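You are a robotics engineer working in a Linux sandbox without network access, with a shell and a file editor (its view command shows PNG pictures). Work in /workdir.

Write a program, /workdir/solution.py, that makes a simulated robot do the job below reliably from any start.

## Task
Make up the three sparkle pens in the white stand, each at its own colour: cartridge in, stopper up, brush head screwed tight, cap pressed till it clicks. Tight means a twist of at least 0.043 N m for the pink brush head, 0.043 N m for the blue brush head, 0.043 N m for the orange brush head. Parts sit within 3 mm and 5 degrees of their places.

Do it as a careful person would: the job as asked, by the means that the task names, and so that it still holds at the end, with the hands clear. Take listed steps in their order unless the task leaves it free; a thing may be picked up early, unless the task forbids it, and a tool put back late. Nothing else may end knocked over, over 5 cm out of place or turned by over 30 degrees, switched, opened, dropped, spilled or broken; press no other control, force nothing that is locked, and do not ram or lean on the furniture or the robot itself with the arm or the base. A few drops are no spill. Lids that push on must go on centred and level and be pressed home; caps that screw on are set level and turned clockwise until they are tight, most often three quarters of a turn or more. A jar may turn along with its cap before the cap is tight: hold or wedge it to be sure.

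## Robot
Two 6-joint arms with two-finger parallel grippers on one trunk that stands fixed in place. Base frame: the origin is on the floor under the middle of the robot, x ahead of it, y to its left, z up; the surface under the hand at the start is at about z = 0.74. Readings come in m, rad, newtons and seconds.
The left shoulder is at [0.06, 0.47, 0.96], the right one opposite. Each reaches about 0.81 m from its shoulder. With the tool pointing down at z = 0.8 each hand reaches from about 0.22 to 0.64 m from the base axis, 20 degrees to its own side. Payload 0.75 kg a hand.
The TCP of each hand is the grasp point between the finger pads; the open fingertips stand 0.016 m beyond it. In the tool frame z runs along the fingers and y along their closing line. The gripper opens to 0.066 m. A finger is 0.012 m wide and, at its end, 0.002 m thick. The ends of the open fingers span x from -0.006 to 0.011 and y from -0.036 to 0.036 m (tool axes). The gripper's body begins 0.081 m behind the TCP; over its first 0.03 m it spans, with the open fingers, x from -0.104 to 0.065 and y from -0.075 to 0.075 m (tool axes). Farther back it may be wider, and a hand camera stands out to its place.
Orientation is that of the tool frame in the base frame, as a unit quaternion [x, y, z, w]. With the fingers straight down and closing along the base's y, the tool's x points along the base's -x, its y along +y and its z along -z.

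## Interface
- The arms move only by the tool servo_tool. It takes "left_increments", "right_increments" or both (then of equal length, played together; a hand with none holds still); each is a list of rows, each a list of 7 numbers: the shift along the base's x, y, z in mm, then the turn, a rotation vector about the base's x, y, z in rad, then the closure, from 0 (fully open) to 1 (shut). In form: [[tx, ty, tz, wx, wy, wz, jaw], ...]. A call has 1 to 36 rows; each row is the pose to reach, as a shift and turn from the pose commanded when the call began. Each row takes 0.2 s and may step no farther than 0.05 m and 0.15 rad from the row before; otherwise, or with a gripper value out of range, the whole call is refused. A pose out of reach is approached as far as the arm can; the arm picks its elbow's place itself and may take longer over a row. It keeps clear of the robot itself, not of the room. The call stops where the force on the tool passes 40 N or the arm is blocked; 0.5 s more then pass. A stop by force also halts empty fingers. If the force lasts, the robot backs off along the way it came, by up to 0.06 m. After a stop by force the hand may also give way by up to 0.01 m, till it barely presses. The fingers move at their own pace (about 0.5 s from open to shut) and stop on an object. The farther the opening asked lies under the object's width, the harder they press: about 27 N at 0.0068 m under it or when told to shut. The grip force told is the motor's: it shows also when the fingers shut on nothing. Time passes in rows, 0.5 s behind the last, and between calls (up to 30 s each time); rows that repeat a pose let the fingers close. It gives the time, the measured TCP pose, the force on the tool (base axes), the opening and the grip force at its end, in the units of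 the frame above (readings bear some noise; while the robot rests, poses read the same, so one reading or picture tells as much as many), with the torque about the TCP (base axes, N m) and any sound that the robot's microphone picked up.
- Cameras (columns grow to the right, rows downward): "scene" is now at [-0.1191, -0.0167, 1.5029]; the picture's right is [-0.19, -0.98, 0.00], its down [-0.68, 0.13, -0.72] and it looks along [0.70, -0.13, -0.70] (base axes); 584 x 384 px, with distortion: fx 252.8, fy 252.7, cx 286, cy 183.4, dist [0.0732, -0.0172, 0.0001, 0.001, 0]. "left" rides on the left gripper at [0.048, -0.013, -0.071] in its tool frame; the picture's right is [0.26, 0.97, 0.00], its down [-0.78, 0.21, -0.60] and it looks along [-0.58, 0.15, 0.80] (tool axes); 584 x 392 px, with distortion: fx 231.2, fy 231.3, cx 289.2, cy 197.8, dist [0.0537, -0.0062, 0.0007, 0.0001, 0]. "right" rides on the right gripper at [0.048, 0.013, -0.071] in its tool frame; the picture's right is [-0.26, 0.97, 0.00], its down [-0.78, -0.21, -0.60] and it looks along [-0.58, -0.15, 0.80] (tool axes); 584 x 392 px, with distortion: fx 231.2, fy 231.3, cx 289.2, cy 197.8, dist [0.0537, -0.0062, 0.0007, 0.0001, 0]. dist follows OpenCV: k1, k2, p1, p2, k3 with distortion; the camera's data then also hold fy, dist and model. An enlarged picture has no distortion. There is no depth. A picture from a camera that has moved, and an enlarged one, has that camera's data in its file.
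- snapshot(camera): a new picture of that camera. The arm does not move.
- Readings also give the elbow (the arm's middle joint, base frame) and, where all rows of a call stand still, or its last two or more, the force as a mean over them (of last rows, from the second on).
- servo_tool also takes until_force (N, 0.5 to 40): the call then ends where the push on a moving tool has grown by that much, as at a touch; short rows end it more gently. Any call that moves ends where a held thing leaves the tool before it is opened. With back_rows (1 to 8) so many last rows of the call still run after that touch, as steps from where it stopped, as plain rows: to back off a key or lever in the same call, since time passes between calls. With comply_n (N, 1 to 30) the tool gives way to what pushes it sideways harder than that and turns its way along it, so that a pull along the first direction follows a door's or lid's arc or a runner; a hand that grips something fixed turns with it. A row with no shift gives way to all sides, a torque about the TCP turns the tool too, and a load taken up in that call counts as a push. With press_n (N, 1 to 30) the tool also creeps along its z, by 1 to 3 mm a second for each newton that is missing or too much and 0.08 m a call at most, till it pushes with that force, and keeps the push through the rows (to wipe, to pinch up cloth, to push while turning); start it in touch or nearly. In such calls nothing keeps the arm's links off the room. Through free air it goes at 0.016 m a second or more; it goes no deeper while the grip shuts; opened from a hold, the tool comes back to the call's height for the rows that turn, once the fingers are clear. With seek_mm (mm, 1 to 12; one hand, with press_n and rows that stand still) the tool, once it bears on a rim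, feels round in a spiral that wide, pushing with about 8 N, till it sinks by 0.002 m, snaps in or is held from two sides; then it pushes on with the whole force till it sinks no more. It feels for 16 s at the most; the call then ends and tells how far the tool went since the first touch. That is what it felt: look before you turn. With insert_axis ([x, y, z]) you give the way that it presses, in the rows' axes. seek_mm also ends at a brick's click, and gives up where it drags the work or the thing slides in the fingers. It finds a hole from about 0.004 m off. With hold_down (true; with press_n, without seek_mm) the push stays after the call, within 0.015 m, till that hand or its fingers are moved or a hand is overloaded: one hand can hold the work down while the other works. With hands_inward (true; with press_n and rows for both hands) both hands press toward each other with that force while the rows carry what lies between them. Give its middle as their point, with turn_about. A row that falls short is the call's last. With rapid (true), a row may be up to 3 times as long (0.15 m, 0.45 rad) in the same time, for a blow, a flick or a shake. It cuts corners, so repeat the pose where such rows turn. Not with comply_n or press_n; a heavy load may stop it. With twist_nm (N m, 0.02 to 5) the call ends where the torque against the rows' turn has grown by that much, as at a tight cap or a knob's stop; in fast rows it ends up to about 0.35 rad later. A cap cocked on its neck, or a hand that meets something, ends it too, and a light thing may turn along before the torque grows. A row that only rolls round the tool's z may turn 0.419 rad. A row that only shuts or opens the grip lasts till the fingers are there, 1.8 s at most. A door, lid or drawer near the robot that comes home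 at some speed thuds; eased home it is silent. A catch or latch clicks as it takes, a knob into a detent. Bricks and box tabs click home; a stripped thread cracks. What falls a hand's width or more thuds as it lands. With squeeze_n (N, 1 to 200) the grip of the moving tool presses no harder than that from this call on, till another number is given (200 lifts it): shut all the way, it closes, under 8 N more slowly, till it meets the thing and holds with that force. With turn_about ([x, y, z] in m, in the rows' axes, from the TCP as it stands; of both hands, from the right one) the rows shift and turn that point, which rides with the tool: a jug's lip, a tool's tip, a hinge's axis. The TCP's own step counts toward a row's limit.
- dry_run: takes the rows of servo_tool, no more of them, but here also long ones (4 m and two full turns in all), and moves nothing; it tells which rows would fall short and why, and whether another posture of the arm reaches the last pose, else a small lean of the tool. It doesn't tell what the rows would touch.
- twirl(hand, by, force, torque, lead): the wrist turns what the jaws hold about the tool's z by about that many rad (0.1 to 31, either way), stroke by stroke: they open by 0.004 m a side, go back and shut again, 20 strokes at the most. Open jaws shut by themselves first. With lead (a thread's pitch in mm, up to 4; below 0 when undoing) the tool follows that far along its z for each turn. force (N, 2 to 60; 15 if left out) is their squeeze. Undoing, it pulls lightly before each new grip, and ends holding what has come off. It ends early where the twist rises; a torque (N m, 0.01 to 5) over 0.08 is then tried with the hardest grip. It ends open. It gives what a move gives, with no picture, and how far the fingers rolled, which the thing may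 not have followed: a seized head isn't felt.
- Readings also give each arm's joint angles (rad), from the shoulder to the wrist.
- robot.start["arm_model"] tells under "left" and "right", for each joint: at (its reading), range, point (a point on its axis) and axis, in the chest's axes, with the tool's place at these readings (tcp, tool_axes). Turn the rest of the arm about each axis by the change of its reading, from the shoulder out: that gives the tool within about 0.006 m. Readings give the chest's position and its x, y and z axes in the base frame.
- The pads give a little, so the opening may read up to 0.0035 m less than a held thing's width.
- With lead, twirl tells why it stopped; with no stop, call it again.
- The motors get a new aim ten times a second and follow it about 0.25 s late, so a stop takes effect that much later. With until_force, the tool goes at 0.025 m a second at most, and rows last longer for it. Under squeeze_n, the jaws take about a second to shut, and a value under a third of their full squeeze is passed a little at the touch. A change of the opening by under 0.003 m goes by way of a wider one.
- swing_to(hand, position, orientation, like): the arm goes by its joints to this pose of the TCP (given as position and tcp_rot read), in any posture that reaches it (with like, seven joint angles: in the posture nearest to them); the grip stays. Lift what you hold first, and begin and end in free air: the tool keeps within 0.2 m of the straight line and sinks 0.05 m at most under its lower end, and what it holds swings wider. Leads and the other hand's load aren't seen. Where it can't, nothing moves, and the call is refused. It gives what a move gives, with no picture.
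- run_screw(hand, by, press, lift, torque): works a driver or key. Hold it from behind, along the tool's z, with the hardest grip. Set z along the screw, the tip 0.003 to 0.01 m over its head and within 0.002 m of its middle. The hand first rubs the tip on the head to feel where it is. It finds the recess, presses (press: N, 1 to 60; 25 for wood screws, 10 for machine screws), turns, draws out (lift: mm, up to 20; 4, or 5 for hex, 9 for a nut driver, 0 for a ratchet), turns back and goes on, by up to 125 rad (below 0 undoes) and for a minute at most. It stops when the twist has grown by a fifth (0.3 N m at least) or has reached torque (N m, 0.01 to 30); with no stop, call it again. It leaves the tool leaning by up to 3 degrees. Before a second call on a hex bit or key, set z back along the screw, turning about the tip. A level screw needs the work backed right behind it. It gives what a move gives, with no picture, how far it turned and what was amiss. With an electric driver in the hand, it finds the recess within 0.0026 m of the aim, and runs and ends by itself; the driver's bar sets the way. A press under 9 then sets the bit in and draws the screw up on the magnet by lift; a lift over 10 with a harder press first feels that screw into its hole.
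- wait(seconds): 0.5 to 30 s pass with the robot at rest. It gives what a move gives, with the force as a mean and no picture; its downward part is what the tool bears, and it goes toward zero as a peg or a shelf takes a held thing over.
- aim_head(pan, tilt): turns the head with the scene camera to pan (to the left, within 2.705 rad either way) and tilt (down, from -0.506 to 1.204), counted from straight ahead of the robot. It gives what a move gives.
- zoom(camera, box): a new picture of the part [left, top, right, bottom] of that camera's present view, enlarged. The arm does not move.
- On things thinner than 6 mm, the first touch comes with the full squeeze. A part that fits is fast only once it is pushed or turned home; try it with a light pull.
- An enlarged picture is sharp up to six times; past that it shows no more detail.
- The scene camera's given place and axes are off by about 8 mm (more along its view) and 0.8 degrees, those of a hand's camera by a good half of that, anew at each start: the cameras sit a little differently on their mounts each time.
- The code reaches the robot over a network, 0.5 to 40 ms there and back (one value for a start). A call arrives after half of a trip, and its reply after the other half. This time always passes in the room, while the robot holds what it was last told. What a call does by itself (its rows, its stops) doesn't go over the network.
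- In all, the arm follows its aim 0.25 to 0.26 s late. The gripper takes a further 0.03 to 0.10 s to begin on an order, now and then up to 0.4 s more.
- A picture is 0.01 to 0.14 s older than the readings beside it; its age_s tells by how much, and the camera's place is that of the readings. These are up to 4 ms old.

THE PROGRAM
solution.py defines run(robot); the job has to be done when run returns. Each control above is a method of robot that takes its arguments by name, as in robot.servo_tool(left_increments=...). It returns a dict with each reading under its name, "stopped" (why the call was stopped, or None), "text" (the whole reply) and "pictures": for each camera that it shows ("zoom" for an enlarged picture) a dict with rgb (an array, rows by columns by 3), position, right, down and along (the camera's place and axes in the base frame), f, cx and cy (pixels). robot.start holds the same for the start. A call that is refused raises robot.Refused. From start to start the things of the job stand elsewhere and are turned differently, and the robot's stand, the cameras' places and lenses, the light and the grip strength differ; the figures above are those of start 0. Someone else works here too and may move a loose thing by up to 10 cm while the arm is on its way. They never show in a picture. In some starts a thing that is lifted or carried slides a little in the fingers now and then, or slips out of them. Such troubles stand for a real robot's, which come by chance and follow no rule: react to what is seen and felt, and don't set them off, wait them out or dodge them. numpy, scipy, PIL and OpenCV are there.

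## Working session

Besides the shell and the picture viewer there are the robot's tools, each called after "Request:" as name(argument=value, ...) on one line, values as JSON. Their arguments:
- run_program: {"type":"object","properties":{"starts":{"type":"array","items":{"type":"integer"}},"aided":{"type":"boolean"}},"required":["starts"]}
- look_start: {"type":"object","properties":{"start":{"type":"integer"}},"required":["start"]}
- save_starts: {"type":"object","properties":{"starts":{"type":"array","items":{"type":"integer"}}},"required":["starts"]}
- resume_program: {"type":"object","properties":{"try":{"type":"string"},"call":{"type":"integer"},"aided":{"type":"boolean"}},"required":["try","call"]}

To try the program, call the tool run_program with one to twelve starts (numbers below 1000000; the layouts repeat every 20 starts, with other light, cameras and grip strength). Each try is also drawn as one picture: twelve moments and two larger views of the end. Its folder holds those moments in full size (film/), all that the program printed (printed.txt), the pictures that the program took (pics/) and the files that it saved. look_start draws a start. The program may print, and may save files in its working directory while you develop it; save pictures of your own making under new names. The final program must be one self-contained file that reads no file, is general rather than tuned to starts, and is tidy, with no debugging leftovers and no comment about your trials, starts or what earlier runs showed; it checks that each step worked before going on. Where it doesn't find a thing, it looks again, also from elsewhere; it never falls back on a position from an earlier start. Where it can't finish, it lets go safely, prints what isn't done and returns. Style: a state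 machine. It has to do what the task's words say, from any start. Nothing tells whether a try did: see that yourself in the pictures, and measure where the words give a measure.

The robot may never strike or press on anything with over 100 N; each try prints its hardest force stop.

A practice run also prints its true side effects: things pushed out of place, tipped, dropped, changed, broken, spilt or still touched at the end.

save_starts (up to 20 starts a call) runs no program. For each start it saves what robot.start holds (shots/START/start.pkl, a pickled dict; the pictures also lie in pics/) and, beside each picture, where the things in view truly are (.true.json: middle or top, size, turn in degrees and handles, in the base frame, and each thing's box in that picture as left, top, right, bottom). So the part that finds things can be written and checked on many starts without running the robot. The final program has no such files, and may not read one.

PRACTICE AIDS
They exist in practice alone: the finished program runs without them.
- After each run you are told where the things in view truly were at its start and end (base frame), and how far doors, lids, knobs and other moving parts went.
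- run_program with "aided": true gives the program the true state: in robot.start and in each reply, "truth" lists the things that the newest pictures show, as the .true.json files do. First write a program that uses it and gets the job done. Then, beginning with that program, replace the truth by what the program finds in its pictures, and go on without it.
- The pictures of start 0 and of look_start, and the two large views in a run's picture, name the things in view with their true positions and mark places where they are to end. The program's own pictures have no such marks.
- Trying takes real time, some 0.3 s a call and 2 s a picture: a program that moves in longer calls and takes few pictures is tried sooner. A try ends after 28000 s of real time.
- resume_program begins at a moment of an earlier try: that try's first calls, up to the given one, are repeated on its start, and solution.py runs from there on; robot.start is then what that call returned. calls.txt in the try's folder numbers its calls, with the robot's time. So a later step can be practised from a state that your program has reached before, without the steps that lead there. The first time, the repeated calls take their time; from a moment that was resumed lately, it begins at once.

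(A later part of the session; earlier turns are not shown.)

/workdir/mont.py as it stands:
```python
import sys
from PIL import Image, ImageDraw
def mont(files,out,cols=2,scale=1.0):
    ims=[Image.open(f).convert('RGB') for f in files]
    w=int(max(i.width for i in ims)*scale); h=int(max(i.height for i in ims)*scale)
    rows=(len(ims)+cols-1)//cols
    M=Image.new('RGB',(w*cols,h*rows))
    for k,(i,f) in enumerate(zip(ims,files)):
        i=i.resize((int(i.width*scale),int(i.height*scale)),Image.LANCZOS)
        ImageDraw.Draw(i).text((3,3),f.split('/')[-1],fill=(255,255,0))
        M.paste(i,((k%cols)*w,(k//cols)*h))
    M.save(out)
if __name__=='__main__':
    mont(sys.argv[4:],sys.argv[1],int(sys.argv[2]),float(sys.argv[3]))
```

```bash
cd /workdir; cat src/a_geom.py; cat src/b_arm.py; cat dev/h.py; cat dev/e6.py; ls runs/011_start0/pics
```

```text
import numpy as np
import cv2
from scipy.spatial.transform import Rotation

MM = 0.001
UP = np.array([0.0, 0.0, 1.0])
BOARD_Z = 0.752            # the board's face; all heights are reckoned from it
GRID = 25.4 * MM           # pitch of the grid printed on the board


# ---------------------------------------------------------------- geometry

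def unit(v):
    return v / np.linalg.norm(v, axis=-1, keepdims=True)


def turn(vector):
    return cv2.Rodrigues(np.asarray(vector, float))[0]


def turn_vector(matrix):
    return Rotation.from_matrix(matrix).as_rotvec()


def pose(rotation=np.eye(3), position=(0, 0, 0)):
    u, _, vt = np.linalg.svd(rotation)
    result = np.eye(4)
    result[:3, :3], result[:3, 3] = u @ vt, position
    return result


def inverse(frame):
    return pose(frame[:3, :3].T, -frame[:3, :3].T @ frame[:3, 3])


def apply(frame, points):
    return np.asarray(points, float) @ frame[:3, :3].T + frame[:3, 3]


def shifted(frame, shift):
    return pose(frame[:3, :3], frame[:3, 3] + shift)


def turned_about(frame, vector, point):
    rotation = turn(vector)
    return pose(rotation @ frame[:3, :3], point + rotation @ (frame[:3, 3] - point))


def gap(target, frame):
    """The shift and the turn, in base axes, that lead from frame to target."""
    return np.r_[target[:3, 3] - frame[:3, 3], turn_vector(target[:3, :3] @ frame[:3, :3].T)]


def moved(frame, step):
    return pose(turn(step[3:]) @ frame[:3, :3], frame[:3, 3] + step[:3])


def tool_pose(point, heading, tilt, in_tool=(0, 0, 0)):
    """Jaws level, fingers leaning tilt degrees from plumb toward heading, in_tool on point."""
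    h, t = np.radians([heading, tilt])
    z = np.array([np.sin(t) * np.cos(h), np.sin(t) * np.sin(h), -np.cos(t)])
    y = np.array([-np.sin(h), np.cos(h), 0.0])
    rotation = np.c_[np.cross(y, z), y, z]
    return pose(rotation, point - rotation @ np.asarray(in_tool, float))


# ---------------------------------------------------------------- cameras

class View:
    """A picture together with the pose of the camera that took it."""

    def __init__(self, picture):
        self.rgb = picture["rgb"]
        self.told = pose(np.c_[picture["right"], picture["down"], picture["along"]], picture["position"])
        self.frame = self.told
        self.f = picture["f"]
        self.matrix = np.array([[self.f, 0, picture["cx"]], [0, picture.get("fy", self.f), picture["cy"]], [0, 0, 1]])
        self.dist = np.array(picture.get("dist", np.zeros(5)), float)

    @property
    def eye(self):
        return self.frame[:3, 3]

    def project(self, points):
        c = (np.asarray(points, float) - self.eye) @ self.frame[:3, :3]
        depth = np.maximum(c[..., 2], 0.3 * np.linalg.norm(c, axis=-1))
        x, y = c[..., 0] / depth, c[..., 1] / depth
        k1, k2, p1, p2 = self.dist[:4]
        r2 = x * x + y * y
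        g = 1 + k1 * r2 + k2 * r2 * r2
        bent = np.stack([x * g + 2 * p1 * x * y + p2 * (r2 + 2 * x * x),
                         y * g + 2 * p2 * x * y + p1 * (r2 + 2 * y * y)], -1)
        return bent * self.matrix.diagonal()[:2] + self.matrix[:2, 2]

    def rays(self, pixels):
        flat = cv2.undistortPoints(np.asarray(pixels, float).reshape(-1, 1, 2), self.matrix, self.dist)[:, 0]
        return unit(np.c_[flat, np.ones(len(flat))] @ self.frame[:3, :3].T)

    def on_level(self, pixels, z):
        rays = self.rays(pixels)
        return self.eye + rays * ((z - self.eye[2]) / np.minimum(rays[:, 2], -1e-3))[:, None]

    def inside(self, pixels, margin=2):
        height, width = self.rgb.shape[:2]
        return ((pixels >= margin) & (pixels <= np.array([width, height]) - 1 - margin)).all(-1)


def sample(image, pixels):
    """The image's values at pixels, an array of any shape that ends in (column, row)."""
    flat = pixels.reshape(-1, 2).astype(np.float32)
    count = len(flat)
    flat = np.r_[flat, np.zeros((-count % 512, 2), np.float32)].reshape(-1, 512, 2)
    values = cv2.remap(image, flat, None, cv2.INTER_LINEAR, borderMode=cv2.BORDER_REPLICATE)
    return values.reshape((-1,) + image.shape[2:])[:count].reshape(pixels.shape[:-1] + image.shape[2:])


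def fine_lines(rgb):
    """Points on thin pale lines that run over an even ground, and the lines' directions there."""
    smooth = cv2.GaussianBlur(np.log(rgb.astype(np.float32).mean(2) + 12), (0, 0), 1.1)
    gy, gx = np.gradient(smooth)
    gxy, gxx = np.gradient(gx)
    gyy = np.gradient(gy, axis=0)
    spread = np.hypot((gxx - gyy) / 2, gxy)
    low, high = (gxx + gyy) / 2 - spread, (gxx + gyy) / 2 + spread
    cos2, sin2 = [cv2.GaussianBlur(a * (low < 0), (0, 0), 2.0) for a in (gxx - gyy, 2 * gxy)]
    angle = np.arctan2(sin2, cos2) / 2 + np.pi / 2
    nx, ny = np.cos(angle), np.sin(angle)
    bend = gxx * nx * nx + 2 * gxy * nx * ny + gyy * ny * ny
    offset = -(gx * nx + gy * ny) / np.minimum(bend, -1e-9)
    window = np.ones((7, 7))
    even = cv2.dilate(smooth, window) - cv2.erode(smooth, window) < 0.55
    keep = even & (bend < -0.004) & (np.abs(offset) < 0.6) & (np.abs(high) < -0.6 * low)
    keep &= smooth < np.log(0.62 * np.percentile(rgb.mean(2), 99) + 12)
    keep[:3] = keep[-3:] = keep[:, :3] = keep[:, -3:] = False
    rows, columns = np.nonzero(keep)
    return np.c_[columns + (offset * nx)[keep], rows + (offset * ny)[keep]], np.c_[-ny[keep], nx[keep]]


def fit_grid(view, board, half_size, rough):
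    """The camera's pose that lays the pictured lines on the board's grid, and the fit's weight matrix.

    A rough fit starts from a pose that may be degrees off, and is right but for whole cells.
    None where too little of the grid shows.
    """
    pixels, along = fine_lines(view.rgb)
    if len(pixels) < 200:
        return None
    to_board = board[:3, :3]
    rays = view.rays(pixels) @ to_board
    planes = unit(np.cross(rays, view.rays(pixels + along) @ to_board))
    eye = apply(inverse(board), view.eye)
    spots = eye - rays * (eye[2] / np.minimum(rays[:, 2], -1e-3))[:, None]
    keep = (rays[:, 2] < -0.2) & (np.abs(spots[:, :2]) < half_size + (0.03 if rough else 0)).all(1)
    rays, planes, rotation = rays[keep], planes[keep], np.eye(3)
    if len(rays) < 200:
        return None
    for scale in (0.15, 0.1, 0.07, 0.05, 0.04, 0.03, 0.03) if rough else ():
        normals = planes @ rotation.T
        lines = np.eye(3)[np.abs(normals[:, :2]).argmin(1)]
        error, slope = (normals * lines).sum(1), np.cross(normals, lines)
        weighted = slope.T / (1 + (error / scale) ** 2) ** 2
        rotation = turn(-np.linalg.solve(weighted @ slope + 0.3 * np.eye(3), weighted @ error)) @ rotation
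    normals = np.abs(planes @ rotation.T)[:, :2]
    keep = normals.min(1) < 0.12
    rays, across = rays[keep], normals[keep].argmax(1)
    index = np.arange(len(rays))
    if len(rays) < 200 or min(across.sum(), (1 - across).sum()) < 40:
        return None
    if rough:
        few, rises, best = index[::len(index) // 700 + 1], np.arange(-30, 31) * MM, (0,)
        for lean in np.radians(np.mgrid[-2:2.1:0.5, -2:2.1:0.5].reshape(2, -1).T):
            trial = turn([*lean, 0]) @ rotation
            leaned = rays[few] @ trial.T
            reach = -leaned[np.arange(len(few)), across[few]] / leaned[:, 2]
            phase = np.exp(2j * np.pi / GRID * (eye[across[few]] + reach * (eye[2] + rises[:, None])))
            sums = np.stack([phase[:, across[few] == k].sum(1) for k in (0, 1)], 1)
            k = np.abs(sums).sum(1).argmax()
            if np.abs(sums[k]).sum() > best[0]:
                best = np.abs(sums[k]).sum(), trial, np.r_[-np.angle(sums[k]) * GRID / (2 * np.pi), rises[k]]
        rotation, eye = best[1], eye + best[2]
    lines = np.eye(3)[1 - across]
    for scale in np.array([6, 4, 3, 2, 1.5, 1, 0.7, 0.5, 0.5, 0.5]):
        seen = rays @ rotation.T
        spots = eye - seen * (eye[2] / seen[:, 2])[:, None]
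        to_line = np.tile([0, 0, -eye[2]], (len(index), 1))
        to_line[index, across] = np.round(spots[index, across] / GRID) * GRID - eye[across]
        normals = np.cross(lines, to_line)
        distance = np.linalg.norm(normals, axis=1, keepdims=True)
        error = (normals / distance * seen).sum(1) * view.f
        slope = np.c_[np.cross(lines, seen), np.cross(seen, normals)] / distance * view.f
        weighted = slope.T / (1 + (error / scale) ** 2) ** 2
        weight = weighted @ slope
        step = -np.linalg.solve(weight + np.diag([1e3] * 3 + [10] * 3), weighted @ error)
        eye, rotation = eye + step[:3], turn(step[3:]) @ rotation
    good = np.abs(error) < 0.8
    if good.mean() < 0.5 or min(good[across == 0].sum(), good[across == 1].sum()) < 40:
        return None
    axes = np.kron(np.eye(2), to_board)
    return pose(to_board @ rotation @ to_board.T @ view.frame[:3, :3], apply(board, eye)), axes @ weight @ axes.T


# ---------------------------------------------------------------- the arms

JOINTS = [0, 1, 3, 4, 5, 6]                                      # the readings that belong to real joints
SLACK = np.array([6.0, 12.0, 5.0, 5.0, 3.5, 5.0]) * 1e-3         # half the lag that friction gives each joint, rad
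OPENING = 66 * MM


class Arm:
    """One arm. It learns from the grid how its hand truly lies, and moves it by true poses."""

    # Spread of the unknowns: joint zeros, the arm's foot, the camera's shift and turn on its mount.
    PRIOR = np.r_[np.radians([1, 1, 1, 3, 3, 5]), [15 * MM] * 3, [4 * MM] * 3, np.radians([0.4] * 3)]

    def __init__(self, robot, side):
        self.robot, self.side = robot, side
        model, chest = robot.start["arm_model"][side], np.array(robot.start["chest position"])
        self.axes = unit(np.array(model["axis"])[JOINTS])
        self.points = np.array(model["point"])[JOINTS] + chest
        self.zero = np.array(model["at"])[JOINTS]
        self.limits = np.array(model["range"])[JOINTS]
        self.home = pose(np.array(model["tool_axes"]).T, model["tcp"] + chest)
        self.mount = inverse(self.home) @ View(robot.start["pictures"][side]).told
        self.errors, self.sightings = np.zeros(15), []
        self.load = np.zeros(6)
        self.jaw = 0.0
        self.read(robot.start)

    # kinematics

    def forward(self, q):
        """The tool's pose as the motors tell it, and its Jacobian."""
        rotation, shift, axes, points = np.eye(3), np.zeros(3), [], []
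        for axis, point, angle in zip(self.axes, self.points, q - self.zero):
            axes.append(rotation @ axis)
            points.append(rotation @ point + shift)
            rotation = rotation @ turn(axis * angle)
            shift = points[-1] - rotation @ point
        frame = np.r_[np.c_[rotation, shift], [[0, 0, 0, 1]]] @ self.home
        return frame, np.r_[np.cross(axes, frame[:3, 3] - np.array(points)).T, np.array(axes).T]

    def solve(self, target, q):
        """The joint angles near q that the motors would tell as target."""
        for _ in range(30):
            frame, jacobian = self.forward(q)
            error = gap(target, frame)
            if np.abs(error).max() < 1e-5:
                break
            step = np.linalg.solve(jacobian.T @ jacobian + 1e-6 * np.eye(6), jacobian.T @ error)
            q = q + step * min(1, 0.4 / np.abs(step).max())
        return q

    def true_tool(self, q, errors=None):
        errors = self.errors if errors is None else errors
        return shifted(self.forward(q + errors[:6])[0], errors[6:9])

    def true_mount(self, errors=None):
        return moved(self.mount, (self.errors if errors is None else errors)[9:])

    def joints_for(self, target, q):
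        return self.solve(shifted(target, -self.errors[6:9]), q + self.errors[:6]) - self.errors[:6]

    @property
    def tool(self):
        return self.true_tool(self.q)

    def calibrate(self, q, camera, weight):
        """Take in one sighting of the hand camera's true pose."""
        blur = np.diag([(0.2 * MM) ** 2] * 3 + [1e-3 ** 2] * 3)
        root = np.linalg.cholesky(np.linalg.inv(np.linalg.inv(weight + np.eye(6)) + blur)).T
        self.sightings.append((q, camera, root))
        used = self.sightings[:6] + self.sightings[6:][-14:]

        def misfit(errors):
            mount = self.true_mount(errors)
            return np.array([root @ gap(seen, self.true_tool(q, errors) @ mount) for q, seen, root in used])

        for _ in range(3 if len(used) < 6 else 1):
            base = misfit(self.errors)
            slope = np.stack([(misfit(self.errors + 1e-5 * e) - base) / 1e-5 for e in np.eye(15)], -1)
            trust = 1 / (1 + (base ** 2).mean(1) / 9) if len(used) > 5 else np.ones(len(used))
            normal = np.einsum("n,nki,nkj->ij", trust, slope, slope) + np.diag(self.PRIOR ** -2.0)
            pull = np.einsum("n,nki,nk->i", trust, slope, base) + self.errors / self.PRIOR ** 2
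            self.errors = self.errors - np.linalg.solve(normal, pull)

    # readings and motion

    def read(self, reply):
        """Joint angles that agree best with all of a reply's readings."""
        side = self.side
        q = np.array(reply[side + "_joint angles"])[JOINTS]
        frame, jacobian = self.forward(q)
        told = pose(Rotation.from_quat(reply[side + "_tcp_rot"]).as_matrix(), reply[side + "_position"])
        sharpness = 1 / np.array([6e-5] * 3 + [8e-4] * 3)
        slope = jacobian * sharpness[:, None]
        self.q = q + np.linalg.solve(slope.T @ slope + np.eye(6) / 6e-4 ** 2, slope.T @ (gap(told, frame) * sharpness))
        self.width = reply[side + "_grip_width"]
        self.reply = reply

    def send(self, steps, **options):
        """Play rows of shift and turn, and keep track of how far each joint's friction is taken up."""
        before = self.q
        frame = self.forward(before)[0]
        rows = [[*map(float, step[:3] / MM), *map(float, step[3:]), float(self.jaw)] for step in steps]
        self.read(self.robot.servo_tool(**{self.side + "_increments": rows}, **options))
        asked = self.solve(moved(frame, steps[-1]), self.q) - before
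        made = self.q - before
        self.load = np.clip(self.load + asked - made, -SLACK, SLACK)
        slid = (np.abs(made) > 1.5e-3) & (made * asked > 0)
        self.load[slid] = (np.sign(made) * SLACK)[slid]
        return self.reply

    def travel(self, targets, speed=35 * MM, **options):
        """Go through the true poses by straight lines, to within a few millimetres."""
        q, way = self.q, []
        for start, target in zip([self.tool] + targets, targets):
            leg = gap(target, start)
            count = int(max(np.linalg.norm(leg[:3]) / speed, np.linalg.norm(leg[3:]) / 0.11)) + 1
            for k in range(1, count + 1):
                last, q = q, self.joints_for(moved(start, leg * k / count), q)
                way.append(self.forward(q)[0])
        way[-1] = self.forward(q + np.clip((q - last) / 4e-3, -1, 1) * SLACK - self.load)[0]
        way.append(way[-1])
        origin = self.forward(self.q)[0]
        for first in range(0, len(way), 34):
            batch = way[first:first + 34]
            if self.send([gap(frame, origin) for frame in batch], **options)["stopped"]:
                return False
            origin = batch[-1]
        return True

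    def nudge(self, shift, in_tool=(0, 0, 0), pace=3 * MM, **options):
        """Move a point of the tool by a small shift, asking for as much more as friction will swallow."""
        frame, jacobian = self.forward(self.q)
        lever = frame[:3, :3] @ np.asarray(in_tool, float)
        to_point = jacobian[:3] + np.cross(jacobian[3:].T, lever).T
        to_joints = np.linalg.inv(jacobian)[:, :3]
        shift = frame[:3, :3] @ self.tool[:3, :3].T @ shift if np.linalg.norm(shift) > 1 else shift
        ask = np.array(shift, float)
        for _ in range(60):
            pushed = self.load + to_joints @ ask
            miss = shift - to_point @ (pushed - np.clip(pushed, -SLACK, SLACK))
            ask += 0.7 * miss * (np.linalg.norm(miss) > 0.1 * MM)
        count = int(np.linalg.norm(shift) / pace) + 1
        lead = ask - shift
        return self.send([np.r_[lead + shift * k / count, 0, 0, 0] for k in range(1, count + 1)], **options)

    def settle(self, target, in_tool=(0, 0, 0), within=0.4 * MM, height=1.0 * MM, angle=0.012, tries=8):
        """Bring a point of the tool exactly to where it lies in the target pose."""
        for k in range(tries):
            if k < 3 and np.linalg.norm(gap(target, self.tool)[3:]) > angle:
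                self.travel([target])
                continue
            miss = apply(target, in_tool) - apply(self.tool, in_tool)
            if np.linalg.norm(miss[:2]) < within and abs(miss[2]) < height:
                return True
            self.nudge(miss, in_tool)
        return False

    def set_jaws(self, width, **options):
        self.jaw = float(np.clip(1 - width / OPENING, 0, 1))
        return self.send([np.zeros(6)] * 2, **options)


import pickle
np.set_printoptions(suppress=True,precision=2,linewidth=200)
SHOTS=[]
def dump():
    pickle.dump(SHOTS,open('shots.pkl','wb'))
def shot(arm,board,tag='',box=None,rough=False,fit=True):
    r=arm.robot.zoom(camera=arm.side,box=box) if box else arm.robot.snapshot(camera=arm.side)
    v=View(r['pictures']['zoom' if box else arm.side]); q=arm.solve(v.told@inverse(arm.mount),arm.q)
    v.frame=arm.true_tool(q)@arm.true_mount(); pred=v.frame
    if fit and not box:
        f=fit_grid(v,board,np.array([0.165,0.36]),rough)
        if f is None: print(tag,'no grid')
        else:
            v.frame=f[0]; arm.calibrate(q,*f); g=gap(v.frame,pred); g2=gap(v.frame,arm.true_tool(q)@arm.true_mount())
            print(tag,arm.side,'innov',g[:3]/MM,np.degrees(g[3:]),'post',g2[:3]/MM,'dq',(arm.forward(q)[0]-arm.forward(arm.q)[0])[:3,3]/MM)
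        arm.fix=v.frame@inverse(arm.true_tool(q)@arm.true_mount())
    elif hasattr(arm,'fix'): v.frame=arm.fix@v.frame
    SHOTS.append(dict(tag=tag,view=dict(v.__dict__),side=arm.side,tools={a.side:a.tool for a in ARMS},widths={a.side:a.width for a in ARMS}))
    return v
def zoom(arm,board,v,X,size,tag):
    u=v.project(X); w=size*v.f/np.linalg.norm(X-v.eye); h=w*392/584
    u=np.clip(u,[w/2,h/2],[584-w/2,392-h/2])
    return shot(arm,board,tag,[int(u[0]-w/2),int(u[1]-h/2),int(u[0]+w/2),int(u[1]+h/2)])
def setup(robot):
    global ARMS
    T={t['name']:np.array(t['centre']) for t in robot.start['truth'] if 'centre' in t}
    c=T['pink pen barrel']+[-0.07,-0.21,0]; c[2]=BOARD_Z; board=pose(np.eye(3),c)
    L,R=ARMS=Arm(robot,'left'),Arm(robot,'right')
    for a,s in((L,1),(R,-1)): a.travel([shifted(a.tool,UP*(1.05-a.tool[2,3])),tool_pose(np.array([0.30,s*0.45,1.05]),0,0)])
    for a,s in((L,1),(R,-1)):
        for k,(p,h,t) in enumerate([((0.36,0.14,0.95),-35,0),((0.36,0.14,0.95),-85,5),((0.33,0.2,0.93),5,15),((0.38,0.06,0.92),-55,40),((0.33,0.10,0.93),-20,30)]):
            a.travel([tool_pose(np.array(p)*[1,s,1],h*s,t)]); a.send([np.zeros(6)]); shot(a,board,'cal',rough=k<3)
        print(np.degrees(a.errors[:6]),a.errors[6:12]/MM,np.degrees(a.errors[12:]))
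        a.travel([tool_pose(np.array([0.30,s*0.35,1.0]),0,10)])
    return T,board,L,R
def run(robot):
    T,board,L,R=setup(robot); c=board[:3,3]
    def go(a,p,h,t):
        g=tool_pose(np.array(p),h,t); a.travel([g]); out=[gap(g,a.tool)[:3]/MM]
        for k in range(5):
            a.settle(g,tries=1,within=0); out.append(gap(g,a.tool)[:3]/MM)
        print('go',*[o.round(1) for o in out])
    B=T['pink pen barrel']*[1,1,0]+[0,0,0.842]
    go(L,B+[0.048,0,0.035],0,0); v=shot(L,board,'btop'); zoom(L,board,v,B,0.05,'btopz')
    go(L,B+[-0.03,0,0.03],0,35); v=shot(L,board,'bside'); zoom(L,board,v,B,0.05,'bsidez')
    C=T['orange ink cartridge']*[1,1,0]+[0,0,0.834]
    go(L,C+[-0.02,0,0.035],0,25); v=shot(L,board,'cside'); zoom(L,board,v,C,0.05,'csidez')
    S=T['pen stand']*[1,1,0]+[0,0,0.782]
    L.travel([shifted(L.tool,UP*0.06)])
    go(L,S+[0.02,0.02,0.11],-50,0); v=shot(L,board,'stop'); zoom(L,board,v,S+[0,0.05,0],0.07,'stopz')
    go(L,S+[-0.03,0.03,0.09],-50,25); v=shot(L,board,'sside'); zoom(L,board,v,S,0.07,'ssidez')
    L.travel([shifted(L.tool,UP*0.1),tool_pose(np.array([0.30,0.35,1.0]),0,10)])
    for n in('pink brush head','orange brush cap'):
        H=T[n]; R.travel([tool_pose(H+[-0.02,-0.02,0.12],40,45)])
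        go(R,H+[-0.02,-0.02,0.04],40,45); v=shot(R,board,n); zoom(R,board,v,H,0.10,n+'z')
        R.travel([shifted(R.tool,UP*0.1)])
    R.travel([tool_pose(np.array([0.36,-0.16,0.93]),90,50)]); R.set_jaws(0.03)
    for h,t in((-90,45),(-20,45),(0,45),(-60,20)):
        L.travel([tool_pose(np.array([0.36,0.06,0.93]),h,t)]); L.send([np.zeros(6)]); shot(R,board,'grip',fit=False)
        if h==0: zoom(R,board,View.__new__(View) if 0 else shot(R,board,'grip',fit=False),L.tool[:3,3],0.15,'gripz')
    L.set_jaws(0.0); v=shot(L,board,'shut',fit=False); L.set_jaws(0.017); shot(L,board,'17',fit=False)
    dump()
000_left.json
000_left.png
000_right.json
000_right.png
000_scene.json
000_scene.png
006_left.json
006_left.png
010_left.json
010_left.png
014_left.json
014_left.png
017_left.json
017_left.png
021_left.json
021_left.png
026_right.json
026_right.png
029_right.json
029_right.png
033_right.json
033_right.png
036_right.json
036_right.png
040_right.json
040_right.png
049_left.json
049_left.png
050_zoom.json
050_zoom.png
058_left.json
058_left.png
059_zoom.json
059_zoom.png
067_left.json
067_left.png
068_zoom.json
068_zoom.png
078_left.json
078_left.png
079_zoom.json
079_zoom.png
087_left.json
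087_left.png
088_zoom.json
088_zoom.png
099_right.json
099_right.png
100_zoom.json
100_zoom.png
111_right.json
111_right.png
112_zoom.json
112_zoom.png
120_right.json
120_right.png
123_right.json
123_right.png
127_right.json
127_right.png
128_right.json
128_right.png
129_zoom.json
129_zoom.png
132_right.json
132_right.png
134_left.json
134_left.png
137_left.json
137_left.png
```

```bash
cd /workdir; P=runs/011_start0/pics; python3 mont.py v/a.png 2 1.3 $P/049_left.png $P/050_zoom.png $P/058_left.png $P/059_zoom.png $P/067_left.png $P/068_zoom.png; python3 mont.py v/b.png 2 1.3 $P/078_left.png $P/079_zoom.png $P/087_left.png $P/088_zoom.png $P/100_zoom.png $P/112_zoom.png; python3 mont.py v/c.png 2 1.3 $P/120_right.png $P/123_right.png $P/129_zoom.png $P/132_right.png $P/134_left.png $P/137_left.png
```

```text
(no output)
```

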